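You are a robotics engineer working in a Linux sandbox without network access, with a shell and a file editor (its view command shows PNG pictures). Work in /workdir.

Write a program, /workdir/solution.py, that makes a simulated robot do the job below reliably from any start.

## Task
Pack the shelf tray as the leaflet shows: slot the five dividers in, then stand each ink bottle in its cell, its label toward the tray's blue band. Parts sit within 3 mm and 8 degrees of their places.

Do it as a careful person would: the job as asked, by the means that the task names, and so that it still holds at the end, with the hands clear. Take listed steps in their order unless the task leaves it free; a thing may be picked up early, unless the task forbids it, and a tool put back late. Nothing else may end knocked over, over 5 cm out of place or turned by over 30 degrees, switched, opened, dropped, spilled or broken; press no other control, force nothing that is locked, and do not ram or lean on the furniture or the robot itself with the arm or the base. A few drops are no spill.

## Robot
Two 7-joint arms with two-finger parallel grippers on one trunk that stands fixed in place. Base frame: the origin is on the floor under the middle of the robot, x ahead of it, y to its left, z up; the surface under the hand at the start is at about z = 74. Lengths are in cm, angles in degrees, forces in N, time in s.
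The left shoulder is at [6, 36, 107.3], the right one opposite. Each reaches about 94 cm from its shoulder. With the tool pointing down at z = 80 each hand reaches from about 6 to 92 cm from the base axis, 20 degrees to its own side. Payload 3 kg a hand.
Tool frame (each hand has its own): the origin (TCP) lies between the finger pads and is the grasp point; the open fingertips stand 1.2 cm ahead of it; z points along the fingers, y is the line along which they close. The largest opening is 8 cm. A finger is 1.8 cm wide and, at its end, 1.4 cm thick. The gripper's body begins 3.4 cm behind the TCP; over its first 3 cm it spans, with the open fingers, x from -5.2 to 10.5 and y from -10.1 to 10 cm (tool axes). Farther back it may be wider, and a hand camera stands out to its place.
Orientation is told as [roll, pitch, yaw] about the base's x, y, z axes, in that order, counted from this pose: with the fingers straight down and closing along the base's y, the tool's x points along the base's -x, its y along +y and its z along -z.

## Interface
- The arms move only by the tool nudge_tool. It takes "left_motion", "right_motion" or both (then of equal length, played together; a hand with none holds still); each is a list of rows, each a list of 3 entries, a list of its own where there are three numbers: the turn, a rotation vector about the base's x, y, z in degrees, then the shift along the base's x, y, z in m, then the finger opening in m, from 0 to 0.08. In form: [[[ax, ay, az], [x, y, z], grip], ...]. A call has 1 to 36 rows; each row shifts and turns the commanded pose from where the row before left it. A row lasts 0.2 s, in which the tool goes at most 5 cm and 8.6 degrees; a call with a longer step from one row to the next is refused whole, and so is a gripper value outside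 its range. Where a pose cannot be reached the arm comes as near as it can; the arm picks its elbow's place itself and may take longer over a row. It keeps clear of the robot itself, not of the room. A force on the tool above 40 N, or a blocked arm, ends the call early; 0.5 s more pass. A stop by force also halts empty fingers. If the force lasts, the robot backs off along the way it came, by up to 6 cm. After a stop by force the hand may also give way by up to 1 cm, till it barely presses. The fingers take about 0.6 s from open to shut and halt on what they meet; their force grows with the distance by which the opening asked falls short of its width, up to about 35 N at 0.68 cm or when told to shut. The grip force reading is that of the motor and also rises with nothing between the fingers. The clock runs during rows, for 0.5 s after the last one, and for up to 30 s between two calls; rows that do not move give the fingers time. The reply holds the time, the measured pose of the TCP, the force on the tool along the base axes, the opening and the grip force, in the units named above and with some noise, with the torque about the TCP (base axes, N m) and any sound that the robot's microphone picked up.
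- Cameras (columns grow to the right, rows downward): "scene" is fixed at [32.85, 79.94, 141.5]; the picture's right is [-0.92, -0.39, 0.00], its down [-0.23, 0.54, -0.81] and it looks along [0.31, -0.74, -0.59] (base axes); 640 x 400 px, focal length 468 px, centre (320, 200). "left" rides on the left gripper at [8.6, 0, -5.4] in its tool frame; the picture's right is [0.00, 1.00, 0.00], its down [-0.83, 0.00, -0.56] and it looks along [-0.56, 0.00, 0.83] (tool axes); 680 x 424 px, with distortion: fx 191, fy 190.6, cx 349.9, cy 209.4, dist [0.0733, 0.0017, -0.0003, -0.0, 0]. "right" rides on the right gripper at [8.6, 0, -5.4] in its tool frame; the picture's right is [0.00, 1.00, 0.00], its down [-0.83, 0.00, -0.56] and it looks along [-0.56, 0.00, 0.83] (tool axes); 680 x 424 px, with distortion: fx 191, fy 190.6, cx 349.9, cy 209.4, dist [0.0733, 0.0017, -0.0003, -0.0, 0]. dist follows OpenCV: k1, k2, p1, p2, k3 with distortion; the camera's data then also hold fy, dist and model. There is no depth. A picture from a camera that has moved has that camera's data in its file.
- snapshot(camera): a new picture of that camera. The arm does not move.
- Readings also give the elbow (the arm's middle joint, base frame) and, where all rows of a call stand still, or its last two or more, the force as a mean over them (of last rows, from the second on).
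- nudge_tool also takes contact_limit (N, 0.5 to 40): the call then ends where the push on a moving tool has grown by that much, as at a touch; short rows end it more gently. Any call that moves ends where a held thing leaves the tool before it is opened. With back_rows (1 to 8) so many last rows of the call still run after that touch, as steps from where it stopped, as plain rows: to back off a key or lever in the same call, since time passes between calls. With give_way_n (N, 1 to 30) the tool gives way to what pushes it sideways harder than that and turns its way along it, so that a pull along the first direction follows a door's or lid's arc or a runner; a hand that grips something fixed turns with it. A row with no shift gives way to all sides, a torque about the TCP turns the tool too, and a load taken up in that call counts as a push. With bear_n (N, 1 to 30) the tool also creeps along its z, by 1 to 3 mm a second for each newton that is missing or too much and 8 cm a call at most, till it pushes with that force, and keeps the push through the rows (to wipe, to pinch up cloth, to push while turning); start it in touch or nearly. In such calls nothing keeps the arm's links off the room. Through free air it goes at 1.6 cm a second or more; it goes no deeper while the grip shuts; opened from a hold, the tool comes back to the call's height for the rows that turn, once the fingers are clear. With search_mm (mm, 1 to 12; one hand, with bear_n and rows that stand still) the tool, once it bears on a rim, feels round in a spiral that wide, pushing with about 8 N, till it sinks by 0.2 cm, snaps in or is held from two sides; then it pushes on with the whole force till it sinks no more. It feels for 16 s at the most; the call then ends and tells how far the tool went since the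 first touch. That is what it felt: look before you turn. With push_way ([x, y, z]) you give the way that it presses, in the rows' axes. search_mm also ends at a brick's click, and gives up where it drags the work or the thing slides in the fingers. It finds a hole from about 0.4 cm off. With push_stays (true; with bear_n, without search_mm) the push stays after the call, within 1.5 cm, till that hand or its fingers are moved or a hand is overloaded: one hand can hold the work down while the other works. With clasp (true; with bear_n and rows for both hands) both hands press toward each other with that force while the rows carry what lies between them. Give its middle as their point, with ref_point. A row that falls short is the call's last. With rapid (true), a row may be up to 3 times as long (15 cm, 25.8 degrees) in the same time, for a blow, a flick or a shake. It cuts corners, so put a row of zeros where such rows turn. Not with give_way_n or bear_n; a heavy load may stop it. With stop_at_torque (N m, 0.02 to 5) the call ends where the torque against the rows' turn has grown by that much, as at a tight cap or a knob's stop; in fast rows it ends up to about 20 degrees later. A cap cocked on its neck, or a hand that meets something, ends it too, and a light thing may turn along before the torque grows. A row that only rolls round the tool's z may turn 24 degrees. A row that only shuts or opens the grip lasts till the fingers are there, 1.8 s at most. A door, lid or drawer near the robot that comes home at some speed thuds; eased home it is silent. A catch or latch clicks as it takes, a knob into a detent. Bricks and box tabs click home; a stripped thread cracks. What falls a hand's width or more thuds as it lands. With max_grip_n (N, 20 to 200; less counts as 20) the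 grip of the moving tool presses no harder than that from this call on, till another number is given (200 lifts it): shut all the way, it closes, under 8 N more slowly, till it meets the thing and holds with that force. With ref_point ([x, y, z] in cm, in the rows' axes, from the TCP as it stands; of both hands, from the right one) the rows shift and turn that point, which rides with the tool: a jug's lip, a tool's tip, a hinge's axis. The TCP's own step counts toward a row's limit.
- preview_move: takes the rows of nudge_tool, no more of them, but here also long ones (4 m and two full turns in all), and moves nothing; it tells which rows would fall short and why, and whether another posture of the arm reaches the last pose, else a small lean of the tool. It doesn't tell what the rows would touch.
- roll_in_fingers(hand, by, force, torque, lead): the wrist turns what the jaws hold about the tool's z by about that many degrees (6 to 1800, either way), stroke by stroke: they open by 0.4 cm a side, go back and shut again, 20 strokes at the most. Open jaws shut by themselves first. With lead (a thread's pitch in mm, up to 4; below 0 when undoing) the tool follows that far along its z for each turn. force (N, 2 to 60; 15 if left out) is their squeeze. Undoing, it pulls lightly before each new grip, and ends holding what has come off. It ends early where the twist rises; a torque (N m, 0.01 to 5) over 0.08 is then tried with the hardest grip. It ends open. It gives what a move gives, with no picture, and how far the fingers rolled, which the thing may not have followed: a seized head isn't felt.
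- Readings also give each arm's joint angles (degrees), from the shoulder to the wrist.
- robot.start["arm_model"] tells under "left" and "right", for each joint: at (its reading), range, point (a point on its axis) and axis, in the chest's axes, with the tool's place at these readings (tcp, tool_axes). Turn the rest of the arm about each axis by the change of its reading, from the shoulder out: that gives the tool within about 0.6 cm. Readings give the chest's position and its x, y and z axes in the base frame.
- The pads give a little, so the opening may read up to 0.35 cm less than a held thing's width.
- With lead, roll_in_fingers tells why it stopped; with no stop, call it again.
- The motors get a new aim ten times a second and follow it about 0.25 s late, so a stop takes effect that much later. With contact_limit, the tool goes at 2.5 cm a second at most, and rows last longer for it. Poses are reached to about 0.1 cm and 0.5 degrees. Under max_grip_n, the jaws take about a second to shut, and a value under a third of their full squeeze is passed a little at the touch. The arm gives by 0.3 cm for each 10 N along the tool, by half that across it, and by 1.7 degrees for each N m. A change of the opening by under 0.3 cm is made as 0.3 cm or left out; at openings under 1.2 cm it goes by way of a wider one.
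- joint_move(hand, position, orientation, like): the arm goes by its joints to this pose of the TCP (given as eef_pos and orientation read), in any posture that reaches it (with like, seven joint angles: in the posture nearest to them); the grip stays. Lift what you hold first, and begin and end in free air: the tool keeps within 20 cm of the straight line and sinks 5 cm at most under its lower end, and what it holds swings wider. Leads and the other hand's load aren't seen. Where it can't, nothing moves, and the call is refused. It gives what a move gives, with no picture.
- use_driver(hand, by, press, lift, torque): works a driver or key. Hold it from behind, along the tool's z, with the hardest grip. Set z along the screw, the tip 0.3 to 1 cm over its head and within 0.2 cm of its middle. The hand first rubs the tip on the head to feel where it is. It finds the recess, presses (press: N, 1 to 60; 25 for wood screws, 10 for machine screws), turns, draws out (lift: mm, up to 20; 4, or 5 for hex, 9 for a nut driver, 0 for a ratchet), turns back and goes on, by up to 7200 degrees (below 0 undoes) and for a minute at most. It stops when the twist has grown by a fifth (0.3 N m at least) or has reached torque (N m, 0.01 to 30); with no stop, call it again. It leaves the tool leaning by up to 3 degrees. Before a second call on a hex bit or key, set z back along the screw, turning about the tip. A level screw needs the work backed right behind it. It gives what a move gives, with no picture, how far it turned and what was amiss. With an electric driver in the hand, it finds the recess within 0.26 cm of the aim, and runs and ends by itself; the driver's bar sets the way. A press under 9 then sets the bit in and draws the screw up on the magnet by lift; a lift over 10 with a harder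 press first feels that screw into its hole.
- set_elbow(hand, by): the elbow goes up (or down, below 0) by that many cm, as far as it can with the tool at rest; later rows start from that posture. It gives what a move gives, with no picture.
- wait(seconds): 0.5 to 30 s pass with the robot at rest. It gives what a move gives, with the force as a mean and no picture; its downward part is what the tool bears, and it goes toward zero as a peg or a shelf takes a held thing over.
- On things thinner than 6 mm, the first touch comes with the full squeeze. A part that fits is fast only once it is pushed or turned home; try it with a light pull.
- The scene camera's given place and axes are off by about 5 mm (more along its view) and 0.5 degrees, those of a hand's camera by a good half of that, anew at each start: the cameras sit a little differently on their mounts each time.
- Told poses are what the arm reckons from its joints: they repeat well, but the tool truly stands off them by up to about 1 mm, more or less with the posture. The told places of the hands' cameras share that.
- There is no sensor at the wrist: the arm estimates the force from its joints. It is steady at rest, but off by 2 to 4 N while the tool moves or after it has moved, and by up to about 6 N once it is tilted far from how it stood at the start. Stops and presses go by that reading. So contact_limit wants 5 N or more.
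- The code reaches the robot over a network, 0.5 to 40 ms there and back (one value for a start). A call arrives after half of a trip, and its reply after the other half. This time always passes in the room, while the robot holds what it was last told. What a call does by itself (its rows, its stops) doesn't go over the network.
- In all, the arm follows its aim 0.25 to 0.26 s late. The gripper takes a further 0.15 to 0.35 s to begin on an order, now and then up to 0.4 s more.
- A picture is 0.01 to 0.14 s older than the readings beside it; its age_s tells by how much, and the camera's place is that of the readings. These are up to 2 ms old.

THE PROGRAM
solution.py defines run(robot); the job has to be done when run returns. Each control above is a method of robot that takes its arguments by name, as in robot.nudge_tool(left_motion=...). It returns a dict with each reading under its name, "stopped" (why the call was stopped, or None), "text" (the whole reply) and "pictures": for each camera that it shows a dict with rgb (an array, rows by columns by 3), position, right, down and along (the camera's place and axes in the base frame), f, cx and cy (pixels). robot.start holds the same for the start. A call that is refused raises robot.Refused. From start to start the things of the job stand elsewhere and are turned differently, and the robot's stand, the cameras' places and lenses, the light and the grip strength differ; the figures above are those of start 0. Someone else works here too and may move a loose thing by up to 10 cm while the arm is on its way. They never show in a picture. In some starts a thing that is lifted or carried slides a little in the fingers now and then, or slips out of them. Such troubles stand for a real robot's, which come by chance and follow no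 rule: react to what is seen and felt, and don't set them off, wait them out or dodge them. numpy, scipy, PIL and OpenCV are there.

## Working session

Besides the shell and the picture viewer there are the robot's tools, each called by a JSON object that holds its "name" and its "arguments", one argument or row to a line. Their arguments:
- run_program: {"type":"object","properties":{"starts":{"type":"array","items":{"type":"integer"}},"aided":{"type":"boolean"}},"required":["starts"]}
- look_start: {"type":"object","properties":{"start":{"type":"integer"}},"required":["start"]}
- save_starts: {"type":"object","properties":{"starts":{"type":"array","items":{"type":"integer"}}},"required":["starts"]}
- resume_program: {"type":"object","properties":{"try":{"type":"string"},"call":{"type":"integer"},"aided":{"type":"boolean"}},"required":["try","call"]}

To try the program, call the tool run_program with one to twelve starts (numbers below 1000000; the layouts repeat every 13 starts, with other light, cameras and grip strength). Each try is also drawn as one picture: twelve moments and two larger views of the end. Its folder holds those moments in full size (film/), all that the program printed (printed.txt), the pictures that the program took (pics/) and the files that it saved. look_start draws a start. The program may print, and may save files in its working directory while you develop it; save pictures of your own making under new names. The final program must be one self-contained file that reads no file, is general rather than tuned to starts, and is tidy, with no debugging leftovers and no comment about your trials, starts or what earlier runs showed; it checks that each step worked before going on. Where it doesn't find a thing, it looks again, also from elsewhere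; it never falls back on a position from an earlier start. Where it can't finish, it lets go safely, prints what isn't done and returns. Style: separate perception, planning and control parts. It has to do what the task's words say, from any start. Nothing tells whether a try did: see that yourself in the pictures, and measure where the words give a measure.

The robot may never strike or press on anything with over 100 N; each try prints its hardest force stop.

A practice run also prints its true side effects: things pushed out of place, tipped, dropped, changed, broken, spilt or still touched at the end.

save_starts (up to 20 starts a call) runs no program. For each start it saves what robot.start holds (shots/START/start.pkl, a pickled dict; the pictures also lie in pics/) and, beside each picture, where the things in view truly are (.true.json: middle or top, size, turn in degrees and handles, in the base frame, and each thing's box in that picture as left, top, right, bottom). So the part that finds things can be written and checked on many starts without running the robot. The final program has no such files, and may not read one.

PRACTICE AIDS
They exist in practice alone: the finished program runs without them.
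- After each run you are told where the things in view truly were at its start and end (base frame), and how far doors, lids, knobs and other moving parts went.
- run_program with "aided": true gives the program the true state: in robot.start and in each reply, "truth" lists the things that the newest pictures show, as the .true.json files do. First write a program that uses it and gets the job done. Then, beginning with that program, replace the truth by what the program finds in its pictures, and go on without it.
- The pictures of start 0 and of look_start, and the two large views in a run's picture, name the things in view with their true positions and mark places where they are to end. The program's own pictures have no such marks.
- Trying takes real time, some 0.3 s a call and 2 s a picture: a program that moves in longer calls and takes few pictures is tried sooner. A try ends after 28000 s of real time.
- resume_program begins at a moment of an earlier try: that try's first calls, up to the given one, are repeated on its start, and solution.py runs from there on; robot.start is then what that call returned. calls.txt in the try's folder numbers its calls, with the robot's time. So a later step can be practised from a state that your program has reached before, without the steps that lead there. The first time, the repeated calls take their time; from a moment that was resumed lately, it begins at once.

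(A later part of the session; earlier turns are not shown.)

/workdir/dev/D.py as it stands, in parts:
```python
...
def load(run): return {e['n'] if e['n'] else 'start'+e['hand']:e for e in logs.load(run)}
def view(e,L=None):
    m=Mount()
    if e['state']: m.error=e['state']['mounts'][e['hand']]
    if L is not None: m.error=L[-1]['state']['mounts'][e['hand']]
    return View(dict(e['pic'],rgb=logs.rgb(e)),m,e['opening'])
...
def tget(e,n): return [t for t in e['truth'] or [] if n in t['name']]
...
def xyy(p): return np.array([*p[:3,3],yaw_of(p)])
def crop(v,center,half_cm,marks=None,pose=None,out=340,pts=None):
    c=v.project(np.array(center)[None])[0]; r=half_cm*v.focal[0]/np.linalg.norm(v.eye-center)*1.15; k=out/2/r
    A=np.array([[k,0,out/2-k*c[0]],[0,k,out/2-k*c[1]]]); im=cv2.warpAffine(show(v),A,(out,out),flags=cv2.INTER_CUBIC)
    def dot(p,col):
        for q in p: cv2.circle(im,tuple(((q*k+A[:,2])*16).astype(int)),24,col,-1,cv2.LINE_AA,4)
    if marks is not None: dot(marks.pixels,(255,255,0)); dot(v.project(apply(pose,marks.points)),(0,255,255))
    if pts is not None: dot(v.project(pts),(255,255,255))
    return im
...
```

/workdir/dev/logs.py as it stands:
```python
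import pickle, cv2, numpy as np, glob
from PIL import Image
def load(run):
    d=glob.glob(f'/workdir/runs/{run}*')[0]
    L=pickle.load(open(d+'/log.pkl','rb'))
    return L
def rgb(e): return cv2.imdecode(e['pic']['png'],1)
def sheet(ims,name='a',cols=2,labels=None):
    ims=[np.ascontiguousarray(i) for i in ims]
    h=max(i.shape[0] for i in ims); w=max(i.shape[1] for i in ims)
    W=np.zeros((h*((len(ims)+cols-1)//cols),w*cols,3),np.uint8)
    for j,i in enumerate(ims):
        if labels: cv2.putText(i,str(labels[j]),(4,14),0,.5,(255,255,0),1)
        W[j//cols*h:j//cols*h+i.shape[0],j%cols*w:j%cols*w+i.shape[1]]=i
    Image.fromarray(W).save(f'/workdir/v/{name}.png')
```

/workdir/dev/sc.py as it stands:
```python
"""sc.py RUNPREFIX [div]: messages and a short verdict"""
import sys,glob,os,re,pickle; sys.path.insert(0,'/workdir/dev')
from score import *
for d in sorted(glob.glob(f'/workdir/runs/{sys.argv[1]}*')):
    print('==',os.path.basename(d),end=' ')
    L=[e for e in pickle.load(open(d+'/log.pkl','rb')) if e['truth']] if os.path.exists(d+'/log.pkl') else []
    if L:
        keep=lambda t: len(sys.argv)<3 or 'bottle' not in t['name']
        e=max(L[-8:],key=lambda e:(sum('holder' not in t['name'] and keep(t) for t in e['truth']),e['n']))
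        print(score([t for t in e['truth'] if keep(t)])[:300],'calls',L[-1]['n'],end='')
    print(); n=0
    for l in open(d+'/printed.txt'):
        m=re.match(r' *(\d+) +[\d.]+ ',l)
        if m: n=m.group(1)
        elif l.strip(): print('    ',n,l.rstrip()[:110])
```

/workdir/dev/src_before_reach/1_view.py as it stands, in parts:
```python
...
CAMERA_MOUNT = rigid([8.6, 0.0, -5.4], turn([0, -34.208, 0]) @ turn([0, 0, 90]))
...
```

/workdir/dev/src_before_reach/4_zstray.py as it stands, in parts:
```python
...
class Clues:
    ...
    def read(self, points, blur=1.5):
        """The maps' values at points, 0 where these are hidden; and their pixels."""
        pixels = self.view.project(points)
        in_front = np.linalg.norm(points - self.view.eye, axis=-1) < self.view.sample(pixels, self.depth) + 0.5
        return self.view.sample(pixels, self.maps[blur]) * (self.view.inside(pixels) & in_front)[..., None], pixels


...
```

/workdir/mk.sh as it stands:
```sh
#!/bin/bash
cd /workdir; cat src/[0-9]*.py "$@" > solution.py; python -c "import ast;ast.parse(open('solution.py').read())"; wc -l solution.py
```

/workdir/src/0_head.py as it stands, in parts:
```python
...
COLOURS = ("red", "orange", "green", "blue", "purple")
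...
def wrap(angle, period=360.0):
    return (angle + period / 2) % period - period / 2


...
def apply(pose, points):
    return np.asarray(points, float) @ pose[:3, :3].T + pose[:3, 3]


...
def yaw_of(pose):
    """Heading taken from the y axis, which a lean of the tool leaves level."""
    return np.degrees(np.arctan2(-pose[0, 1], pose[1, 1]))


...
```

```bash
cd /workdir && cat > dev/r38.py <<'EOF'
exec(open('/workdir/dev/D.py').read())
L=load('038_start2')
for n in (49,50,259,261,263,265,267,269,271,275,277,286,288,291,293):
    e=L.get(n)
    if not e: continue
    st=[p for p in e['state']['parts'] if p['kind']=='orange' and p['place'] is None]
    print(n,e['tag'][-30:],[ (xyy(p['pose']).round(2).tolist(),p['missing']) for p in st if p['pose'][0,3]>70],[(t['centre'],t['yaw']) for t in tget(e,'orange') if t['centre'][0]>70])
print(L[279]['rep']['text'])
ims=[crop(view(L[n]),np.array([96.7,-23.3,78]),7) for n in (261,265,269,271,275)]
cv2.imwrite('/workdir/v/r38.png',np.hstack(ims)[...,::-1])
EOF
python dev/r38.py
```

```text
49 stand>let_go [([96.71, -23.25, 74.0, 8.0], False), ([82.46, -10.84, 74.0, -40.4], np.False_)] [([82.6, -10.8, 77.9], -41.0), ([96.4, -23.6, 77.9], 1.0)]
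50 stand>look [([96.71, -23.25, 74.0, 8.0], False), ([82.46, -10.84, 74.0, -40.4], np.False_)] [([82.6, -10.8, 77.9], -41.0), ([96.4, -23.6, 77.9], 1.0)]
259 pack>look [([96.29, -23.63, 74.0, 2.34], np.False_)] [([96.4, -23.6, 77.9], 1.0)]
261 take>hover_over>look [([96.29, -23.63, 74.0, 2.34], np.False_)] [([96.4, -23.6, 77.9], 1.0)]
263 look [([96.4, -23.64, 74.0, 61.95], False)] [([96.4, -23.6, 77.9], 1.0)]
265 take>hover_over>look [([96.42, -23.65, 74.0, 64.25], False)] [([96.4, -23.6, 77.9], 1.0)]
267 look [([96.4, -23.71, 74.0, 91.35], False)] [([96.4, -23.6, 77.9], 1.0)]
269 read_label>look [([96.4, -23.68, 74.0, 91.37], False)] [([96.4, -23.6, 77.9], 1.0)]
271 take>hover_over>look [([96.3, -23.68, 74.0, 1.96], False)] [([96.4, -23.6, 77.9], 1.0)]
275 take>hold_of_bottle [([96.46, -23.63, 74.0, 5.1], True)] [([96.4, -23.6, 77.9], 1.0)]
277 stand>check_hold>look [([74.05, -22.05, 75.8, -0.18], False)] [([73.8, -22.3, 79.7], -6.0)]
286 mpty_hand>set_aside>stand>look [([74.0, -22.0, 74.0, -0.0], False)] [([73.8, -22.3, 77.9], -5.0)]
288 look [([73.8, -22.33, 74.0, 60.61], False)] [([73.8, -22.3, 77.9], -5.0)]
291 read_label>look [([73.78, -22.34, 74.0, 59.17], False)] [([73.8, -22.3, 77.9], -5.0)]
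293 take>hover_over>look [([73.76, -22.35, 74.0, -3.22], False)] [([73.8, -22.3, 77.9], -5.0)]
clock: 520.4
left_eef_pos: [59.97, 54.98, 100.96]
left_orientation: [-0.3, 0.0, -0.2]
left_wrist_force: [-0.3, -0.5, -1.5]
left_torque: [0.07, -0.13, -0.11]
left_opening: 3.63
left_finger_force: 0.1
left_joint angles: [22.9, 10.8, -43.9, 117.9, 9.4, 54.8, -26.1]
left_elbow: [19.0, 36.7, 137.21]
right_eef_pos: [73.41, -22.27, 82.59]
right_orientation: [-0.1, -50.0, 13.5]
right_wrist_force: [-1.2, 0.1, -2.1]
right_torque: [-0.24, -0.35, 0.03]
right_opening: 2.71
right_finger_force: 29.2
right_joint angles: [7.2, 45.6, 4.2, 117.8, -0.8, -33.2, -3.7]
right_elbow: [33.99, -31.8, 123.5]
right hand out of reach, approached as far as the arm can: row 4 (row 4: joint 6 at its end (1 is at the shoulder); short by 0.4 cm and 0.0 degrees)
right joints allow a turn about the tool's z of: [140.0, -220.0]
chest position: [0.01, -0.0, 107.29]
chest axes: [[1.0, 0.0, 0.0], [0.0, 1.0, 0.0], [0.0, 0.0, 1.0]]
```

```bash
cd /workdir && for s in 037_start5 038_start2 038_start7 038_start9; do echo == $s; grep -A14 -E "TAKE far .* bottle .* reach 71" runs/$s/printed.txt | grep -v snap | tail -11 | cut -c1-170; done; grep -l "fell short" runs/0[2-3]*/printed.txt | wc -l; grep -l "fell short" runs/0[2-3]*/printed.txt
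```

```text
== 037_start5
 265  505.1 nudge r take>hover_over>use>fly n21 p[60.03, -55.02, 101.02] o[0.2, -0.3, 0.3] F[-1.2, -0.4, 0.4] g3.6 j[20, 10, -40] 
 266  506.0 set_e r take>hover_over>use>fly n0 p[60.05, -54.97, 101.02] o[0.1, -0.3, 0.3] F[-0.7, -1.4, -0.2] g3.6 j[20, 10, -40] 
 267  513.6 nudge l take>hover_over>fly n33 p[96.15, 29.72, 89.63] o[-0.2, 50.1, 174.7] F[3.7, 0.1, 1.8] g5.02 j[-14, 75, 32] 
 268  514.9 set_e l take>hover_over>fly n0 p[96.19, 29.84, 89.6] o[-0.1, 50.2, 174.9] F[3.7, 0.3, 2.0] g5.02 j[-6, 71, 15] 
 270  516.5 nudge l take n4 p[96.1, 29.73, 84.02] o[-0.1, 49.9, 174.8] F[2.5, 0.3, 1.4] g5.02 j[-5, 80, 15] 
 271  518.4 nudge l take n7 p[96.07, 29.72, 81.67] o[-0.1, 50.0, 174.8] F[2.0, -1.5, 2.9] g5.02 j[-4, 85, 16] 
 272  520.1 nudge l take n1 p[96.08, 29.72, 81.68] o[-0.2, 50.0, 174.7] F[1.7, -1.2, 2.7] g2.67 j[-4, 85, 16] 
 274  525.7 nudge l pack>carry n23 p[69.22, 2.17, 87.35] o[0.1, 50.0, 169.6] F[3.2, 0.9, 0.6] g2.67 j[66, 50, -42] 
 276  527.4 nudge l pack>line_up n3 p[69.22, 2.18, 87.35] o[0.1, 50.0, 169.6] F[3.1, 1.0, 0.7] g2.67 j[66, 50, -42] 
 277  530.5 nudge l pack>lower n13 p[69.28, 2.22, 82.06] o[-0.4, 50.1, 168.9] F[3.1, -0.2, 2.3] g2.67 j[65, 58, -42] 
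 278  531.7 nudge l pack>let_go n1 p[69.26, 2.22, 82.01] o[-0.4, 50.1, 168.9] F[3.9, -0.6, 1.7] g3.56 j[65, 58, -42] 
== 038_start2
TAKE far green bottle left reach 71.74 offset 1.0
 305  565.0 nudge r take>hover_over>use>fly n19 p[60.02, -55.06, 100.98] o[0.4, -0.1, -0.2] F[-0.7, 0.5, 0.4] g3.63 j[-13, 8, -7] 
 306  571.2 nudge l take>hover_over>fly n28 p[96.4, 42.07, 89.56] o[-0.2, 50.1, -164.9] F[-0.3, 1.3, -2.6] g5.03 j[0, 70, -9] 
 308  572.9 nudge l take n4 p[96.38, 42.06, 83.98] o[-0.2, 50.1, -164.9] F[1.1, -0.7, -0.4] g5.03 j[-1, 79, -9] 
 309  574.8 nudge l take n7 p[96.36, 42.04, 81.6] o[-0.2, 50.1, -164.9] F[2.8, 1.4, -2.5] g5.03 j[-2, 86, -9] 
 310  576.4 nudge l take n1 p[96.37, 42.04, 81.62] o[-0.2, 50.1, -164.9] F[3.2, 1.4, -3.0] g2.67 j[-2, 86, -9] 
 312  584.1 nudge l pack>carry n33 p[52.66, 6.26, 87.36] o[-0.5, 49.9, -84.7] F[2.5, 1.7, -3.5] g2.67 j[93, 64, -64] 
 314  585.5 nudge l pack>line_up n3 p[52.6, 6.15, 87.35] o[-0.5, 49.9, -84.7] F[2.1, 2.7, -3.1] g2.67 j[93, 65, -64] 
 315  588.6 nudge l pack>lower n13 p[52.57, 6.09, 82.03] o[-0.4, 50.0, -84.7] F[1.4, 3.2, -1.9] g2.67 j[90, 69, -60] 
 316  589.5 nudge l pack>let_go n1 p[52.59, 6.08, 81.92] o[-0.4, 50.0, -84.7] F[1.7, 3.7, -1.5] g3.57 j[90, 69, -60] 
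 317  591.0 nudge l pack>let_go n5 p[52.6, 6.1, 90.01] o[-0.4, 49.9, -84.7] F[1.8, 2.1, -4.7] g3.57 j[94, 63, -66] 
== 038_start7
TAKE far orange bottle left reach 71.73 offset 1.0
 213  421.5 nudge l take>hover_over>fly n17 p[96.62, 36.01, 89.58] o[-0.3, -50.1, -0.8] F[1.2, 1.2, -0.8] g5.02 j[-1, 70, 2] 
 215  423.1 nudge l take n4 p[96.54, 36.01, 84.03] o[-0.3, -50.1, -1.6] F[1.6, 2.4, 0.1] g5.02 j[-1, 79, 3] 
 216  425.1 nudge l take n7 p[96.53, 35.99, 81.58] o[-0.3, -50.1, -1.6] F[0.0, 0.3, -0.3] g5.02 j[-1, 85, 3] 
 217  426.7 nudge l take n1 p[96.54, 36.0, 81.6] o[-0.2, -50.1, -1.7] F[-0.2, 0.1, -0.3] g2.67 j[-1, 85, 3] 
 219  433.7 nudge l pack>carry n29 p[56.57, 9.95, 87.3] o[-0.1, -49.9, 3.1] F[1.8, 2.1, -1.3] g2.67 j[71, 36, -28] 
 221  435.1 nudge l pack>check_hold n3 p[56.61, 9.96, 88.76] o[-0.1, -49.9, 3.1] F[1.1, 1.8, -2.3] g2.67 j[73, 34, -30] 
 223  437.3 nudge l pack>line_up n6 p[56.39, 10.06, 87.33] o[-0.5, -52.7, 4.4] F[2.0, 1.2, -2.1] g2.67 j[77, 39, -33] 
 224  440.4 nudge l pack>lower n13 p[56.37, 10.06, 82.01] o[-0.5, -52.7, 4.3] F[0.7, 2.0, -2.5] g2.67 j[78, 49, -35] 
 225  441.5 nudge l pack>let_go n1 p[56.37, 10.06, 82.01] o[-0.5, -52.7, 4.4] F[0.8, 1.9, -0.9] g3.67 j[78, 49, -35] 
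 226  443.0 nudge l pack>let_go n5 p[56.35, 10.0, 90.0] o[-0.5, -52.6, 4.3] F[2.4, 0.9, -1.8] g3.67 j[88, 39, -45] 
== 038_start9
TAKE far red bottle left reach 71.75 offset 1.0
 226  421.8 nudge l take>hover_over>fly n19 p[96.59, 36.14, 89.57] o[0.1, -50.0, -15.8] F[-4.2, 3.1, -0.4] g5.01 j[7, 72, -13] 
 228  423.3 nudge l take n4 p[96.47, 36.17, 83.99] o[0.3, -49.9, -17.8] F[-4.0, 2.8, 0.7] g5.01 j[5, 81, -11] 
 229  425.2 nudge l take n7 p[96.42, 36.17, 81.6] o[0.3, -49.9, -17.8] F[-5.0, 1.7, 0.5] g5.01 j[4, 88, -11] 
 230  426.5 nudge l take n1 p[96.42, 36.18, 81.6] o[0.2, -49.9, -17.8] F[-5.3, 1.7, 0.6] g2.62 j[4, 88, -11] 
 232  433.3 nudge l pack>carry n28 p[68.48, 8.83, 87.38] o[0.3, -49.8, -105.9] F[-2.3, 2.2, -1.3] g2.62 j[4, 42, 11] 
 234  434.7 nudge l pack>line_up n3 p[68.43, 8.92, 87.34] o[0.3, -49.8, -105.9] F[-2.1, 2.4, -1.6] g2.62 j[4, 42, 11] 
 235  436.5 nudge l pack>lower n13 p[68.39, 8.8, 85.34] o[-0.2, -50.1, -105.5] F[-3.0, 1.4, -1.9] g2.62 j[4, 44, 11] stopped in row 7 (left hand): the force on the tool c
 236  437.8 nudge l pack n4 p[68.49, 8.91, 87.34] o[-0.2, -50.1, -105.5] F[-2.2, 2.9, -2.5] g2.62 j[4, 42, 11] 
 238  439.2 nudge l pack>check_hold n3 p[68.44, 8.88, 88.86] o[-0.2, -50.1, -105.5] F[-3.0, 1.3, -1.7] g2.62 j[3, 41, 12] 
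2
runs/022_start127/printed.txt
runs/038_start2/printed.txt
```

View /workdir/v/r38.png

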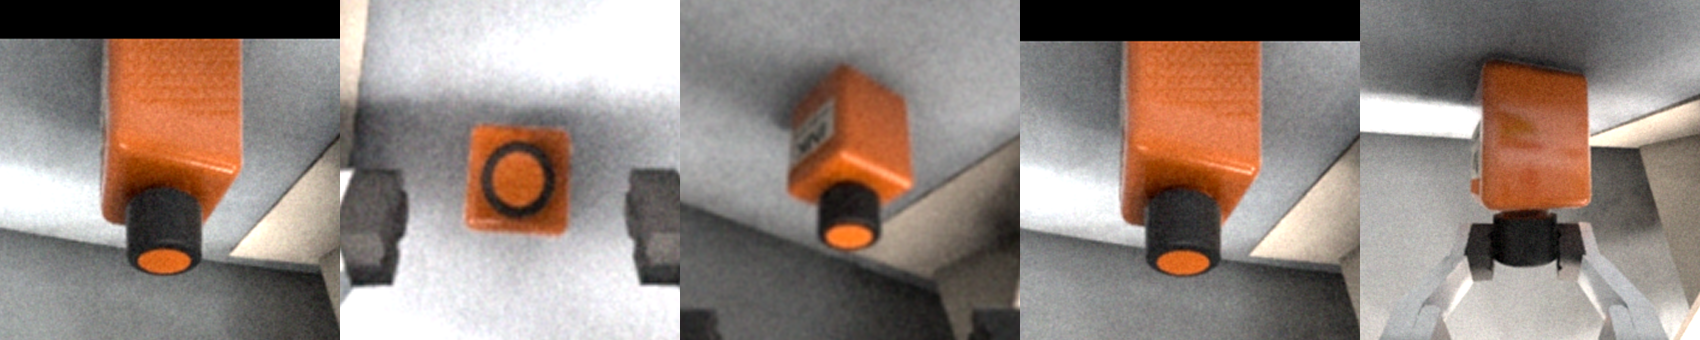

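```bash
cd /workdir && cat src/3_bottle.py; sed -n 100,350p src/5_world.py
```

```text
# ======================================================================================
# Perception: the bottles, by their coloured outlines, cap tops and labels
# ======================================================================================

BODY_ROUNDING = 0.5
DISC_RADIUS = 0.98
EDGE_INSET = 0.7        # pixels by which a glossy thing's colour ends short of its outline
LABEL_LOW, LABEL_HIGH = 2.16, 4.41
LABEL_PAPER = np.array([1.06, 1.0, 0.93])
LABEL_SURE = 0.4        # the evidence that settles a face; one close, square look gives 1
MIRRORING = ("green", "purple")     # glass that mirrors brown card changes its hue, but still steps toward it


def bottle_blocks(pose):
    cap = (BOTTLE_HEIGHT - SHOULDER_HEIGHT) / 2
    return [Block(pose @ frame(z=SHOULDER_HEIGHT / 2), (BOTTLE_HALF, BOTTLE_HALF, SHOULDER_HEIGHT / 2), BODY_ROUNDING),
            Block(pose @ frame(z=SHOULDER_HEIGHT + cap), (CAP_RADIUS, CAP_RADIUS, cap), CAP_RADIUS)]


def disc_outline():
    outs = np.array([frame(yaw=yaw)[:3, 0] for yaw in range(0, 360, 36)])
    return np.array([DISC_RADIUS * outs + [0, 0, BOTTLE_HEIGHT], np.cross([0, 0, 1], outs), outs])


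def bottle_outline(eye, labelled):
    """Where the colour ends for an eye in the bottle's frame: points, their tangents and outward ways."""
    half = np.array([BOTTLE_HALF, BOTTLE_HALF, SHOULDER_HEIGHT / 2]) - BODY_ROUNDING
    axes, rows = np.eye(3), []
    for k in range(3):
        for a, b in grid((-1, 1), (-1, 1))[..., None] * axes[[k - 1, k - 2]]:
            middle = (a + b) * half + [0, 0, SHOULDER_HEIGHT / 2]
            out = np.cross(axes[k], middle - eye)
            out *= np.sign(out @ (a + b)) / np.linalg.norm(out)
            if min(out @ a, out @ b) > -0.05:
                rows += [(middle + t * half * axes[k] + BODY_ROUNDING * out, axes[k], out)
                         for t in (-0.9, -0.45, 0, 0.45, 0.9)]
    if eye[2] - BOTTLE_HEIGHT > 0.3 * np.linalg.norm(eye[:2]):
        rows += list(disc_outline().transpose(1, 0, 2))
    if labelled and -eye[1] - BOTTLE_HALF > 0.3 * np.linalg.norm(eye[::2] - [0, LABEL_HIGH]):
        for x in (-1.3, 0, 1.3):
            rows += [((x, -BOTTLE_HALF, LABEL_LOW), axes[0], axes[2]),
                     ((x, -BOTTLE_HALF, LABEL_HIGH), axes[0], -axes[2])]
    return np.array(rows).reshape(-1, 3, 3).transpose(1, 0, 2)


def edge_marks(view, colour, pose, outline, search, blocks=()):
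    """Finds where a colour ends, up to search cm from each point of an outline. Also counts those in sight."""
    points, tangents, outs = outline
    placed = apply(pose, points)
    seen = view.sees(placed, blocks)
    if not seen.any():
        return Marks(view, np.zeros((0, 3)), np.zeros((0, 2)), np.zeros((0, 2)), np.zeros(0)), 0
    points, placed = points[seen], placed[seen]
    pixels = view.project(placed)
    way = view.project(placed + 0.05 * tangents[seen] @ pose[:3, :3].T) - pixels
    normals = way[:, ::-1] * [1, -1] / (np.linalg.norm(way, axis=1, keepdims=True) + 1e-9)
    normals *= np.sign(((view.project(placed + 0.05 * outs[seen] @ pose[:3, :3].T) - pixels) * normals).sum(1))[:, None]
    reach = max(2.0, search * view.focal[0] / np.linalg.norm(placed - view.eye, axis=1).mean())
    steps = np.arange(-np.ceil(reach) - 3, np.ceil(reach) + 3.1, 0.5)
    line = pixels[:, None] + steps[None, :, None] * normals[:, None]
    rgb = sum(view.sample(line + k * (normals[:, ::-1] * [1, -1])[:, None]) for k in (-1, 0, 1)) / 3
    like = likeness(ndimage.uniform_filter1d(rgb, 3, axis=1), colour, faint=0.06)
    tint = rgb - rgb.mean(-1, keepdims=True)
    across = tint[:, :-10] - tint[:, 10:]
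    across /= np.linalg.norm(across, axis=-1, keepdims=True) + 1e-6
    fall = ((tint[:, 3:-7] - tint[:, 7:-3]) * across).sum(-1)
    inner = np.maximum(like[:, :-10], like[:, 2:-8])
    if colour in MIRRORING:
        inner = np.maximum(inner, ramp(np.abs(wrap(hue_of(across + 1)[0] - HUES[colour][0])), 45, 30))
    gate = inner * (1 - 0.9 * like[:, 10:])
    crest = (fall[:, 1:-1] >= np.maximum(fall[:, :-2], fall[:, 2:])) * (fall * gate)[:, 1:-1]
    best = (crest * np.exp(-0.5 * (steps[6:-6] / reach) ** 2)).argmax(1) + 1
    rows = np.arange(len(points))
    low, peak, high = (fall[rows, best + k] for k in (-1, 0, 1))
    offset = steps[best + 5] + 0.5 * np.clip((high - low) / (2 * (2 * peak - low - high) + 1e-9), -1, 1)
    found = (crest[rows, best - 1] > 0.015) & (gate[rows, best] > 0.3)
    marks = Marks(view, points[found], (pixels + (offset[:, None] + EDGE_INSET) * normals)[found], normals[found],
                  0.25 + 0.02 / peak[found])
    return marks, len(points)


def own_cap(pose):
    return Block(pose @ frame(z=6.7), (1.3, 1.3, 1.0))


def fit_outline(views, colour, outline, place, spread, blocks=(), searches=(0.8, 0.4, 0.2)):
    """Fits the pose place(x) to the views; outline(view, pose) gives the points at which the colour ends."""
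    x = np.zeros(len(spread))
    for search in searches:
        pose = place(x)
        hits = [edge_marks(view, colour, pose, outline(view, pose), search, [own_cap(pose), *blocks]) for view in views]

        def misses(x):
            pose = place(x)
            return np.concatenate([marks.misses(pose) for marks, _ in hits])

        x = solve(misses, x, spread)
    count = sum(count for _, count in hits)
    return Fit(place(x), (np.abs(misses(x)) < 3).sum() / max(12, count), count)


def fit_bottle(views, colour, pose, spread, blocks=(), labelled=False, searches=(0.8, 0.4, 0.2)):
    """Fits a bottle near a pose: on its level if spread has three entries, freely if it has six."""
    def outline(view, pose):
        return bottle_outline(apply(inverse(pose), view.eye), labelled)

    def place(x):
        middle = frame(z=BOTTLE_HEIGHT / 2)
        return shifted(pose @ middle, x) @ inverse(middle)

    return fit_outline(views, colour, outline, place, spread, blocks, searches)


def colours_facing(view, pose, points, normals, blocks, slant=0.25):
    """The colours of those points of a thing's surface that face the camera and are not hidden."""
    rays, placed = apply(inverse(pose), view.eye) - points, apply(pose, points)
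    facing = (rays * normals).sum(1) > slant * np.linalg.norm(rays, axis=1)
    return view.colours(placed)[facing & view.sees(placed, blocks)]


def lacks_cap(view, pose, blocks=()):
    """Whether a picture is plainly light where a bottle's black cap would be."""
    outs = disc_outline()[2]
    points = np.vstack([radius * outs + [0, 0, z] for radius, z in ((CAP_RADIUS, 6.6), (CAP_RADIUS, 7.3), (1.2, 7.8))])
    normals = np.vstack([outs, outs, 0 * outs + [0, 0, 1]])
    rgb = colours_facing(view, pose, points, normals, [bottle_blocks(pose)[0], *blocks])
    return len(rgb) >= 8 and np.percentile(rgb.max(1), 25) > 0.7


def bottle_filling(view, colour, pose, blocks=()):
    """How much of a bottle's coloured surface is in sight, and how well the picture fits there."""
    band = grid((-1.2, 0, 1.2), (-BOTTLE_HALF,), (1.3, 4.9))
    points = np.vstack([apply(frame(yaw=yaw), band) for yaw in (0, 90, 180, 270)]
                       + [grid((-x, x), (-x, x), (z,)) for x, z in ((1.55, SHOULDER_HEIGHT), (0.4, BOTTLE_HEIGHT))])
    normals = np.repeat([[0, -1, 0], [1, 0, 0], [0, 1, 0], [-1, 0, 0], [0, 0, 1]], [6, 6, 6, 6, 8], axis=0)
    rgb = colours_facing(view, pose, points, normals, [own_cap(pose), *blocks])
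    fits = len(rgb) > 0 and not lacks_cap(view, pose, blocks)
    return len(rgb) / 14, likeness(rgb, colour).mean() if fits else 0.0


def tint_of(rgb, colour):
    """How far some pixels lie from a label's paper toward a bottle's colour."""
    toward = 0.82 * np.cos(np.radians(HUES[colour][0] - np.array([0, 120, 240])))
    return np.median((rgb / (rgb.mean(1, keepdims=True) + 0.02) - LABEL_PAPER) @ toward)


def label_likeness(rgb, colour):
    """From 0 to 1: how like printed paper some pixels are.

    Glass that mirrors the table is pale as well, but even and tinted."""
    pale = ((hue_of(rgb)[1] < 0.25) & (rgb.max(1) > 0.25)).mean()
    contrast = np.log(rgb.mean(1) + 0.02).std()
    return ramp(pale, 0.3, 0.6) * ramp(tint_of(rgb, colour), 0.06, 0.03) * ramp(contrast, 0.06, 0.11)


def lacks_label(view, colour, pose, blocks=()):
    """Whether a picture plainly shows glass where the top of a packed bottle's label would rise above the rim."""
    points = grid(np.linspace(-1.25, 1.25, 11), (-BOTTLE_HALF,), (3.7, 3.9, 4.1))
    rgb = colours_facing(view, pose, points, np.array([0, -1, 0]), blocks, slant=0.45)
    return len(rgb) >= 15 and tint_of(rgb, colour) > 0.25


def label_evidence(view, colour, pose, blocks=()):
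    """For each of the four faces, from -y round by +x: above 0 where the label shows, below 0 where it doesn't."""
    evidence = np.zeros(4)
    for k in range(4):
        face = pose @ frame(yaw=90 * k)
        label = apply(face, grid(np.linspace(-1.25, 1.25, 11), (-BOTTLE_HALF,), np.linspace(2.6, 4.1, 7)))
        ray = view.eye - label.mean(0)
        slant, distance = -face[:3, 1] @ ray / np.linalg.norm(ray), np.linalg.norm(ray)
        seen = view.sees(label, blocks)
        if slant < 0.2 or seen.mean() < 0.25:
            continue
        rgb = view.colours(label)[seen]
        coloured = likeness(rgb, colour).mean()
        weight = seen.mean() * ramp(slant, 0.2, 0.5) * min(1.0, (25 / distance) ** 2)
        evidence[k] = weight * (ramp(coloured, 0.35, 0.15) * label_likeness(rgb, colour) - ramp(coloured, 0.5, 0.8))
    return evidence


def cap_tops(view, step=0.2):
    """Guesses at standing bottles: coloured discs in dark rings, at the height of a cap. Rows of colour, x, y."""
    xs, ys = (np.arange(c - 32, c + 32, step) for c in view.eye[:2])
    plane = grid(xs, ys, [TABLE_Z + BOTTLE_HEIGHT]).reshape(len(xs), len(ys), 3)
    pixels = view.project(plane)
    rgb = view.sample(pixels)
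    rise = view.eye[2] - plane[0, 0, 2]
    usable = view.inside(pixels, 6) & (np.linalg.norm(plane - view.eye, axis=-1) < 2.6 * rise)
    radius = np.linalg.norm(grid(*[np.arange(-8, 9) * step] * 2), axis=1).reshape(17, 17)

    def mean(image, low, high):
        kernel = ((radius >= low) & (radius < high)).astype(np.float32)
        return cv2.filter2D(image.astype(np.float32), -1, kernel / kernel.sum())

    value = rgb.max(-1)
    dark = ramp(mean(value, 1.15, 1.4) / (mean(value, 0, 0.85) + 0.01), 0.95, 0.45)
    guesses = []
    for colour in COLOURS:
        score = mean(likeness(rgb, colour), 0, 0.85) * dark * usable
        peaks = np.argwhere((score > 0.35) & (score == ndimage.maximum_filter(score, 15)))
        guesses += [(score[i, j], colour, xs[i], ys[j]) for i, j in peaks]
    return [guess[1:] for guess in sorted(guesses, reverse=True)[:24]]


def fit_standing(views, colour, pose, blocks=()):
    """The best fit of an upright bottle near a pose; its yaw is only known to a quarter turn."""
    fits = [fit_bottle(views, colour, pose @ frame(yaw=yaw), (1, 1, 30), blocks) for yaw in (0, 30, 60)]
    return max(fits, key=lambda fit: fit.share)


class BottleHold(Hold):
    """Follows a bottle in the fingers by its outline as the camera saw it at the grasp."""

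    def __init__(self, view, colour, pose, labelled):
        self.colour = colour
        self.first = self.pose = inverse(view.tool) @ pose
        points, tangents, outs = outline = bottle_outline(apply(inverse(pose), view.eye), labelled)
        marks, _ = edge_marks(view, colour, pose, outline, 0.2, [own_cap(pose)])
        found = (points[:, None] == marks.points).all(2).any(1)
        ahead = Marks(view, marks.points + 0.1 * outs[found], marks.pixels, marks.normals, marks.sigma)
        off = 0.1 * marks.misses(pose) / (marks.misses(pose) - ahead.misses(pose))
        as_seen = np.array([marks.points + off[:, None] * outs[found], tangents[found], outs[found]])
        self.outline = as_seen[:, np.abs(off) < 0.2]

    def measure(self, views):
        """Updates the bottle's pose in the tool's frame; tells whether the pictures showed it."""
        def place(x):
            return rigid([x[0], 0, x[1]], turn([0, x[2], 0])) @ self.first @ frame(yaw=x[3])

        views = [view.from_tool() for view in views]
        fits = [fit_outline(views, self.colour, lambda *_: self.outline, place, spread, (), searches)
                for spread, searches in (((0.03, 0.03, 0.3, 0.4), (0.1,)), ((0.1, 0.1, 1.5, 1.5), (0.3, 0.2, 0.1)),
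                                         ((0.4, 0.4, 6.0, 6.0), (1.0, 0.6, 0.3, 0.15)))]
        best = max(zip(fits, (0.12, 0.08, 0.0)), key=lambda pair: pair[0].share + pair[1])[0]
        if best.share > 0.4:
            self.pose = best.pose
        return best.share > 0.4

    def __init__(self):
        self.tray = None
        self.tray_missing = False
        self.rack = None
        self.fixed = []
        self.parts = []

    def of_kind(self, kind):
        return [part for part in self.parts if part.kind == kind]

    def at_hand(self, kind):
        """The parts of a kind that wait to be packed, each in a known place and upright."""
        return [part for part in self.of_kind(kind) if part.is_loose and not part.missing and part.is_upright]

    def packed_at(self, place):
        return next((part for part in self.parts if part.place is not None
                     and np.linalg.norm(part.place[:2, 3] - place[:2, 3]) < 0.5), None)

    def blocks(self, *but, solid_tray=False):
        blocks = list(self.fixed)
        if self.tray is not None:
            blocks += tray_blocks(self.tray, solid_tray)
        if self.rack is not None:
            blocks += rack_blocks(self.rack)
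        return blocks + [block for part in self.parts if part not in but for block in part.blocks()]

    def screens(self, *but):
        """What may hide things from a camera."""
        blocks = [] if self.tray is None else tray_blocks(self.tray)
        parts = [part for part in self.parts if part not in but and not part.missing]
        return blocks + [block for part in parts for block in part.blocks()]

    def on_open_table(self, pose):
        """Whether a bottle in this pose stands on the table, beside the tray and the rack."""
        bases = tray_blocks(self.tray, True) + ([] if self.rack is None else rack_blocks(self.rack)[:1])
        return (pose[2, 2] > UPRIGHT and pose[2, 3] < TABLE_Z + 0.3
                and all(base.distance(pose[:3, 3]) > 1.5 for base in bases))

    def is_ready(self, part):
        """Whether a loose part stands on the open table or in the rack, and so is known well enough to be packed."""
        if part.is_bottle:
            return self.on_open_table(part.pose)
        return part.is_upright and np.isclose(part.pose[2, 3] - TABLE_Z, (0, RACK_THICKNESS), atol=0.01).any()

    def racked(self):
        """The dividers that were last seen in the rack, by the numbers of their slots."""
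        return {k: part for k, slot in enumerate(RACK_SLOTS) for part in self.of_kind("short" if k else "long")
                if part.is_loose and part.is_upright
                and (np.abs(apply(inverse(self.rack @ slot), part.pose[:3, 3])) < (0.8 if k else 9.6, 0.8, 0.3)).all()}

    def move_tray(self, pose):
        self.tray, self.tray_missing = pose, False
        for part in self.parts:
            if part.place is not None:
                part.pose = pose @ part.place

    def move_rack(self, pose):
        for part in self.racked().values():
            part.pose = pose @ inverse(self.rack) @ part.pose
        self.rack = pose

    def tray_strips(self):
        return np.vstack([rim_strips()] + [moved_strips(part.place, top_strips(part.kind == "long"))
                                           for part in self.parts if part.place is not None and not part.is_bottle])

    def track_tray(self, view):
        """Refits the tray; tells whether the picture shows it well."""
        strips, screens = self.tray_strips(), self.screens()
        fit = fit_strips([view], self.tray, strips, screens, (0.7, 0.3), (0.3, 0.3, 1.0))
        if fit.share < 0.7 and fit.count >= 6:
            wider = fit_strips([view], self.tray, strips, screens, (1.5, 0.7, 0.3), (1.0, 1.0, 2.0))
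            if wider.share > fit.share + 0.25 and wider.count >= 8:
                fit = wider
        shown = fit.count >= 4 and fit.share >= 0.5
        near = tray_blocks(self.tray, True)[0].distance(view.eye) < 22
        if shown and (near or gap(fit.pose, self.tray)[0] > 0.5):
            self.move_tray(fit.pose)
        elif near and fit.count >= 6 and fit.share < 0.3:
            self.tray_missing = True
        return shown

    def track_rack(self, views):
        """Follows the rack, with the dividers in it, if some pictures show it."""
        middle = rack_guesses(table_map(views, RACK_THICKNESS, brownness))[0]
        guesses = [self.rack, turned_like(middle, self.rack) @ inverse(frame(*RACK_MIDDLE))]
        fit = max((fit_board(views, guess, self.screens()) for guess in guesses), key=lambda fit: fit.share * fit.count)
        if fit.share > 0.55 and fit.count >= 50:
            self.move_rack(fit.pose)

    def track_bottles(self, view):
        """Refits the standing bottles that the picture shows, and notes those that have gone or come."""
        shown, strangers = [], []
        for colour, x, y in cap_tops(view):
            guess = frame(x, y, TABLE_Z)
            near = [part for part in self.of_kind(colour) if np.linalg.norm(part.pose[:2, 3] - (x, y)) < 3.2]
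            screens = self.screens(*near)
            if any(not part.is_loose for part in near) or bottle_filling(view, colour, guess, screens)[1] < 0.5:
                continue
            fit = fit_standing([view], colour, guess, screens)
            if (fit.share < 0.5 or bottle_filling(view, colour, fit.pose, screens)[1] < 0.7
                    or not self.on_open_table(fit.pose)):
                continue
            if near:
                self._refit(near[0], fit.pose, view)
                shown.append(near[0])
            else:
                strangers.append((colour, fit.pose))
        for part in self.parts:
            if part.is_bottle and part.is_loose and part not in shown:
                sight, filling = bottle_filling(view, part.kind, part.pose, self.screens(part))
                part.missing |= sight > 0.5 and filling < 0.35 and np.linalg.norm(part.pose[:3, 3] - view.eye) < 50
        for colour, pose in strangers:
            part = self._claim(colour, pose, shown)
            if part:
                self._refit(part, pose, view)
                shown.append(part)
        for part in shown:
            self.weigh_label(part, view)
        return shown

    def _claim(self, colour, pose, shown):
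        """The bottle that has turned up at a new place."""
        if len(self.of_kind(colour)) < len(ROWS_Y):
            self.parts.append(Part(colour, pose))
            return self.parts[-1]
        free = [part for part in self.of_kind(colour) if part.is_loose and part not in shown]
        part = min(free, key=lambda part: gap(part.pose, pose)[0] - 30 * part.missing, default=None)
        if part:
            part.put(pose)
        return part

    @staticmethod
    def _refit(part, pose, view):
        pose = turned_like(pose, part.pose, 90)
        shift, angle = gap(part.pose, pose)
        distance = np.linalg.norm(pose[:3, 3] - view.eye)
        if shift > 1.0 or angle > 20 or part.missing:
            part.put(pose)
        if distance < 1.2 * part.seen_from or distance < 25:
            part.pose, part.seen_from = pose, distance
        part.missing = False

    def clues(self, part, views):
        """What pictures tell of a missing part."""
        family = [other for other in self.parts if not other.missing
                  and (other.kind == part.kind if part.is_bottle else not other.is_bottle)]
        alike = [block for other in family for block in other.blocks()]
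        walls, rack = tray_blocks(self.tray)[1:], rack_blocks(self.rack)
        rims = [Block(wall.pose @ frame(z=TRAY_HEIGHT / 2 - 0.1), (*wall.half[:2], 0.1)) for wall in walls]
        band = Block(self.tray @ frame(0, -TRAY_HALF[1], 1.15), (TRAY_HALF[0], 0.05, 0.7))
        lookalikes = self.fixed + alike + rack + [band] * (part.kind == "blue")
        return [Clues(view, part.kind, self.screens(part) + rack, lookalikes, alike + rims) for view in views]

    def heights(self, part, aside=0):
        """A function of x and y: how high the things reach on which a missing part may lie."""
        return Relief(self.screens(part) + rack_blocks(self.rack), 0, aside, 0).at

    def leads(self, part, clues, count):
        """The likeliest places of a missing part."""
        return list(stray_places(clues, self.heights(part, aside=2), count))

    def find_bottle(self, part, clues):
        """Fits a missing bottle in any pose to pictures from several sides; tells whether it was found."""
        views, screens = [clue.view for clue in clues], self.screens(part)
        for middle in self.leads(part, clues, 2):
            fits = [fit_bottle(views, part.kind, pose, (0.4, 0.4, 0.4, 8, 8, 8), screens, False, (0.6, 0.4, 0.2))
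                    for pose, _ in stray_bottles(clues, middle, screens + rack_blocks(self.rack))[:4]]
            fit = max(fits, key=lambda fit: fit.share)
            if fit.share > 0.45 and fit.count >= 25:
                part.put(settled(fit.pose))
                return True
        return False

    def fit_divider(self, part, pose, views):
        """Slides an upright divider sideways, from a pose, until its flutes fit some pictures."""
        strips = top_strips(part.kind == "long")
        if pose[2, 3] > TABLE_Z + RACK_THICKNESS / 2:
            strips = moved_strips(inverse(pose) @ self.rack @ frame(*FLUTES_ASIDE) @ inverse(self.rack) @ pose, strips)
        return fit_strips(views, pose, strips, self.screens(part), (0.6, 0.25), (0.01, 0.3, 1.0))

    def find_divider(self, part, clues, spot):
        """Fits a missing divider in any pose to pictures from several sides of a spot; tells whether it was found.

        After failures a poorer fit will do, as a card that lies on the rack hardly stands out from it."""
        taken = [k for k, other in self.racked().items() if not other.missing]
        slots = [self.rack @ slot for k, slot in enumerate(RACK_SLOTS)
                 if k not in taken and (k == 0) == (part.kind == "long")]
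        for slot in [part.pose] * (part in self.racked().values()) + slots:
            fit = self.fit_divider(part, slot, [clue.view for clue in clues])
            if fit.share > 0.7 and fit.count >= 4:
                part.put(fit.pose)
                return True
        places = [place for kind, place in DIVIDER_PLACES if kind == part.kind and not self.packed_at(place)]
        hints = [part.pose, *slots, *(self.tray @ place for place in places)]
        search, heights = DividerSearch(clues, part.kind), self.heights(part)
        pose, merit = max((search.anywhere(middle, hints, heights) for middle in [*self.leads(part, clues, 2), spot]),
                          key=lambda found: found[1])
        if merit < 2.05 - 0.3 * min(part.failures, 2) or not in_work_area(apply(pose, search.CENTRE)):
            return False
        part.put(pose)
        on_table = frame(*apply(pose, search.CENTRE)[:2], TABLE_Z, yaw_of(pose))
        for seat in [*slots, on_table]:
            seated = search.seated(pose, seat)
            if seated is not None:
                part.pose = search.upright(seated, freedom=float(seat is on_table))
        for place in places:
            seated = search.seated(pose, self.tray @ place)
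            if seated is not None and gap(seated, self.tray @ place)[0] < 0.5:
                part.place, part.pose = place, self.tray @ place
        return True

    def refit(self, part, view):
        """Fits a part that should be near its known pose to a close picture; tells whether it is there."""
        screens, pose = self.screens(part), part.pose
        if part.is_bottle:
            spread = (0.5, 0.5, 10) if part.is_upright else (0.3, 0.3, 0.3, 3, 3, 3)
            fit = fit_bottle([view], part.kind, pose, spread, screens, part.is_labelled, (0.6, 0.3, 0.2))
            pose, there = fit.pose, fit.share > 0.4 and bottle_filling(view, part.kind, fit.pose, screens)[1] > 0.55
        elif self.is_ready(part):
            fit = self.fit_divider(part, pose, [view])
            pose, there = fit.pose, fit.share >= 0.5
            if there and part in self.racked().values():
                self.move_rack(frame(*(pose - part.pose)[:2, 3]) @ self.rack)
        else:
            face = apply(pose, grid(np.linspace(-0.7, 0.7, 12) * divider_half(part.kind), (0,), (0.9, 1.8, 2.7)))
            there = (brownness(view.colours(face)) < 0.3)[view.sees(face, screens)].sum() < len(face) / 2
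        if there:
            part.pose, part.missing = pose, False
        return there

    def sits(self, part, view):
        """A picture's vote on whether a packed part is in its place: 2 for, -1 against, 0 if it doesn't tell."""
        screens = self.screens(part)
        if part.is_bottle:
            if view.eye[2] - part.pose[2, 3] - BOTTLE_HEIGHT < 0.4 * np.linalg.norm(view.eye - part.pose[:3, 3]):
                return 0
            fit = fit_outline([view], part.kind, lambda *_: disc_outline(), lambda x: part.pose @ frame(*x), (0.3, 0.3),
                              screens, (0.4, 0.2))
            return 0 if fit.count < 9 else 2 if fit.share > 0.45 and gap(fit.pose, part.pose)[0] < 0.4 else -1
        strips = top_strips(part.kind == "long")
        fit = fit_strips([view], part.pose, strips, screens, (0.4,), (0.01, 0.3, 2.0))
        stray = np.linalg.norm(apply(fit.pose, strips[:, 0]) - apply(part.pose, strips[:, 0]), axis=1).max()
        return 0 if fit.count < 2 else 2 if fit.share > 0.5 and stray < 0.25 else -1

    def weigh_label(self, part, view):
        """Adds what a picture tells of a bottle's label, and turns the bottle's frame to the likeliest face."""
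        part.faces = np.clip(part.faces + label_evidence(view, part.kind, part.pose, self.screens(part)), -1, 1)
        if not part.held:
            face = part.faces.argmax()
            part.pose, part.faces = part.pose @ frame(yaw=90 * face), np.roll(part.faces, -face)
```

```bash
cd /workdir && ./mk.sh dev/tail.py
```

```text
2903 solution.py
```

{"name": "run_program", "arguments": {
  "starts": [211,219],
  "aided": true
}}

```text
start 211: the program ran to its end; ended at 508 s after 286 calls; force stops 0; side effects: none; picture: runs/039_start211/film.png
truly, at the start (base frame, cm): shelf tray middle [75.8, 4.7, 76.0], turned -89.0 degrees; long divider middle [77.7, 37.3, 76.6], turned -117.0 degrees; short divider middle [72.6, 48.3, 76.6], turned -27.0 degrees; short divider middle [70.1, 43.4, 76.6], turned -27.0 degrees; short divider middle [67.6, 38.5, 76.6], turned -27.0 degrees; short divider middle [65.1, 33.6, 76.6], turned -27.0 degrees; red ink bottle middle [68.9, -36.8, 77.9], turned -27.0 degrees; red ink bottle middle [51.3, -7.6, 77.9], turned 131.0 degrees; orange ink bottle middle [87.4, 8.9, 77.9], turned -84.0 degrees; orange ink bottle middle [62.6, -13.8, 77.9], turned 27.0 degrees; green ink bottle middle [89.2, -15.0, 77.9], turned 61.0 degrees; green ink bottle middle [69.6, -28.7, 77.9], turned 56.0 degrees; blue ink bottle middle [55.7, -23.1, 77.9], turned 173.0 degrees; blue ink bottle middle [84.5, -37.7, 77.9], turned 62.0 degrees; purple ink bottle middle [60.3, 3.6, 77.9], turned 65.0 degrees; purple ink bottle middle [81.6, -25.4, 77.9], turned 65.0 degrees
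truly, at the end (base frame, cm): shelf tray middle [76.0, 5.0, 76.0], turned -88.0 degrees; long divider middle [76.0, 5.0, 76.2], turned -88.0 degrees; short divider middle [75.8, 12.5, 76.2], turned 2.0 degrees; short divider middle [76.0, 7.5, 76.2], turned 2.0 degrees; short divider middle [76.1, 2.5, 76.2], turned 2.0 degrees; short divider middle [76.2, -2.5, 76.2], turned 2.0 degrees; red ink bottle middle [73.3, 15.0, 78.3], turned -90.0 degrees; red ink bottle middle [78.1, 15.1, 78.3], turned -88.0 degrees; orange ink bottle middle [73.3, 9.9, 78.3], turned -87.0 degrees; orange ink bottle middle [78.2, 10.2, 78.3], turned -90.0 degrees; green ink bottle middle [73.4, 4.9, 78.3], turned -89.0 degrees; green ink bottle middle [78.5, 5.2, 78.3], turned -89.0 degrees; blue ink bottle middle [78.6, 0.0, 78.3], turned -87.0 degrees; blue ink bottle middle [73.7, -0.1, 78.3], turned -84.0 degrees; purple ink bottle middle [78.7, -4.9, 78.3], turned -89.0 degrees; purple ink bottle middle [73.8, -5.0, 78.3], turned -87.0 degrees

start 219: the program ran to its end; ended at 542 s after 304 calls; force stops 0; side effects: none; picture: runs/039_start219/film.png
truly, at the start (base frame, cm): shelf tray middle [65.0, 8.8, 76.0], turned 3.0 degrees; long divider middle [76.3, 32.4, 76.6], turned -114.0 degrees; short divider middle [70.8, 43.2, 76.6], turned -24.0 degrees; short divider middle [68.5, 38.2, 76.6], turned -24.0 degrees; short divider middle [66.2, 33.2, 76.6], turned -24.0 degrees; short divider middle [63.9, 28.2, 76.6], turned -24.0 degrees; red ink bottle middle [72.2, -22.3, 77.9], turned -81.0 degrees; red ink bottle middle [49.6, -13.3, 77.9], turned -57.0 degrees; orange ink bottle middle [45.3, 5.0, 77.9], turned 155.0 degrees; orange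 ink bottle middle [73.1, -11.5, 77.9], turned 110.0 degrees; green ink bottle middle [84.1, 12.5, 77.9], turned -133.0 degrees; green ink bottle middle [67.1, -37.0, 77.9], turned -3.0 degrees; blue ink bottle middle [85.2, -23.6, 77.9], turned 107.0 degrees; blue ink bottle middle [61.2, -5.1, 77.9], turned -140.0 degrees; purple ink bottle middle [82.7, -7.9, 77.9], turned 138.0 degrees; purple ink bottle middle [50.2, -30.5, 77.9], turned 121.0 degrees
truly, at the end (base frame, cm): shelf tray middle [65.6, 8.8, 76.0], turned 2.0 degrees; long divider middle [65.6, 8.8, 76.2], turned 2.0 degrees; short divider middle [58.2, 8.5, 76.2], turned -88.0 degrees; short divider middle [63.2, 8.7, 76.2], turned -88.0 degrees; short divider middle [68.2, 8.8, 76.2], turned -88.0 degrees; short divider middle [73.1, 9.0, 76.2], turned -88.0 degrees; red ink bottle middle [55.8, 5.9, 78.3], turned 1.0 degrees; red ink bottle middle [55.7, 10.9, 78.3], turned 1.0 degrees; orange ink bottle middle [60.9, 6.1, 78.3], turned 2.0 degrees; orange ink bottle middle [60.6, 11.1, 78.3], turned 2.0 degrees; green ink bottle middle [65.9, 6.2, 78.3], turned 2.0 degrees; green ink bottle middle [65.7, 11.3, 78.3], turned 2.0 degrees; blue ink bottle middle [70.9, 6.3, 78.3], turned 2.0 degrees; blue ink bottle middle [70.5, 11.4, 78.3], turned 2.0 degrees; purple ink bottle middle [75.8, 6.5, 78.3], turned 1.0 degrees; purple ink bottle middle [75.5, 11.5, 78.3], turned 4.0 degrees
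```

```bash
cd /workdir && python dev/sc.py 039; cat > dev/r39.py <<'EOF'
exec(open('/workdir/dev/D.py').read())
for run in ('039_start211','039_start219'):
    L=load(run); print(run)
    for n,e in L.items():
        if isinstance(n,int) and e['kind']=='snap' and 'check_hold' in e['tag']:
            held=[p for p in e['state']['parts'] if p['held'] and p['kind'] in COLOURS]
            nx=L.get(n+1)
            if not held or not nx: continue
            p=[p for p in nx['state']['parts'] if p['held']][0]
            ts=tget(e,p['kind'])
            if not ts: continue
            t=min(ts,key=lambda t:np.hypot(*(np.array(t['centre'][:2])-held[0]['pose'][:2,3])))
            print('  ',n,p['kind'],'tilt %.0f'%np.degrees(np.arccos(-e['pose'][2,2])),'cam z %.1f'%(apply(e['pose'],CAMERA_MOUNT[:3,3])[2]-e['pose'][2,3]),'yaw err %.1f'%wrap(yaw_of(held[0]['pose'])-t['yaw']))
EOF
python dev/r39.py
```

```text
== 039_start211 15/15 worst 0.17 cm 4 deg ok calls 286
     286 The tray is packed.
     286 cpu 58
== 039_start219 15/15 worst 0.28 cm 2 deg ok calls 304
     173 Setback: the purple bottle is not where it was.
     304 The tray is packed.
     304 cpu 59
039_start211
   115 red tilt 0 cam z 5.4 yaw err 1.0
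   128 orange tilt 0 cam z 5.4 yaw err 0.4
   143 green tilt 20 cam z 2.1 yaw err -3.3
   145 green tilt 20 cam z 2.1 yaw err -3.3
   161 blue tilt 10 cam z 3.8 yaw err -2.0
   175 purple tilt 0 cam z 5.4 yaw err 5.1
   177 purple tilt 0 cam z 5.4 yaw err 5.1
   196 red tilt 20 cam z 2.1 yaw err -1.4
   198 red tilt 20 cam z 2.1 yaw err -1.4
   213 orange tilt 30 cam z 9.0 yaw err -3.5
   215 orange tilt 30 cam z 9.0 yaw err -3.5
   229 green tilt 30 cam z 0.4 yaw err 0.3
   242 green tilt 0 cam z 5.4 yaw err -3.5
   244 green tilt 0 cam z 5.4 yaw err -3.5
   258 blue tilt 0 cam z 5.4 yaw err -1.5
   260 blue tilt 0 cam z 5.4 yaw err -6.5
   273 purple tilt 0 cam z 5.4 yaw err -1.2
039_start219
   118 red tilt 0 cam z 5.4 yaw err 0.6
   135 orange tilt 0 cam z 5.4 yaw err -0.4
   148 green tilt 0 cam z 5.4 yaw err 0.1
   164 blue tilt 0 cam z 5.4 yaw err 0.1
   184 purple tilt 20 cam z 8.0 yaw err -1.1
   202 red tilt 0 cam z 5.4 yaw err 0.4
   216 orange tilt 0 cam z 5.4 yaw err -0.7
   231 green tilt 20 cam z 8.0 yaw err -0.3
   233 green tilt 20 cam z 8.0 yaw err -0.3
   248 blue tilt 10 cam z 3.8 yaw err 0.6
   261 purple tilt 10 cam z 3.8 yaw err -0.0
   276 purple tilt 0 cam z 5.4 yaw err -1.1
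   280 purple tilt 0 cam z 5.4 yaw err -0.1
   284 purple tilt 0 cam z 5.4 yaw err 0.8
   288 purple tilt 1 cam z 5.3 yaw err -0.2
```

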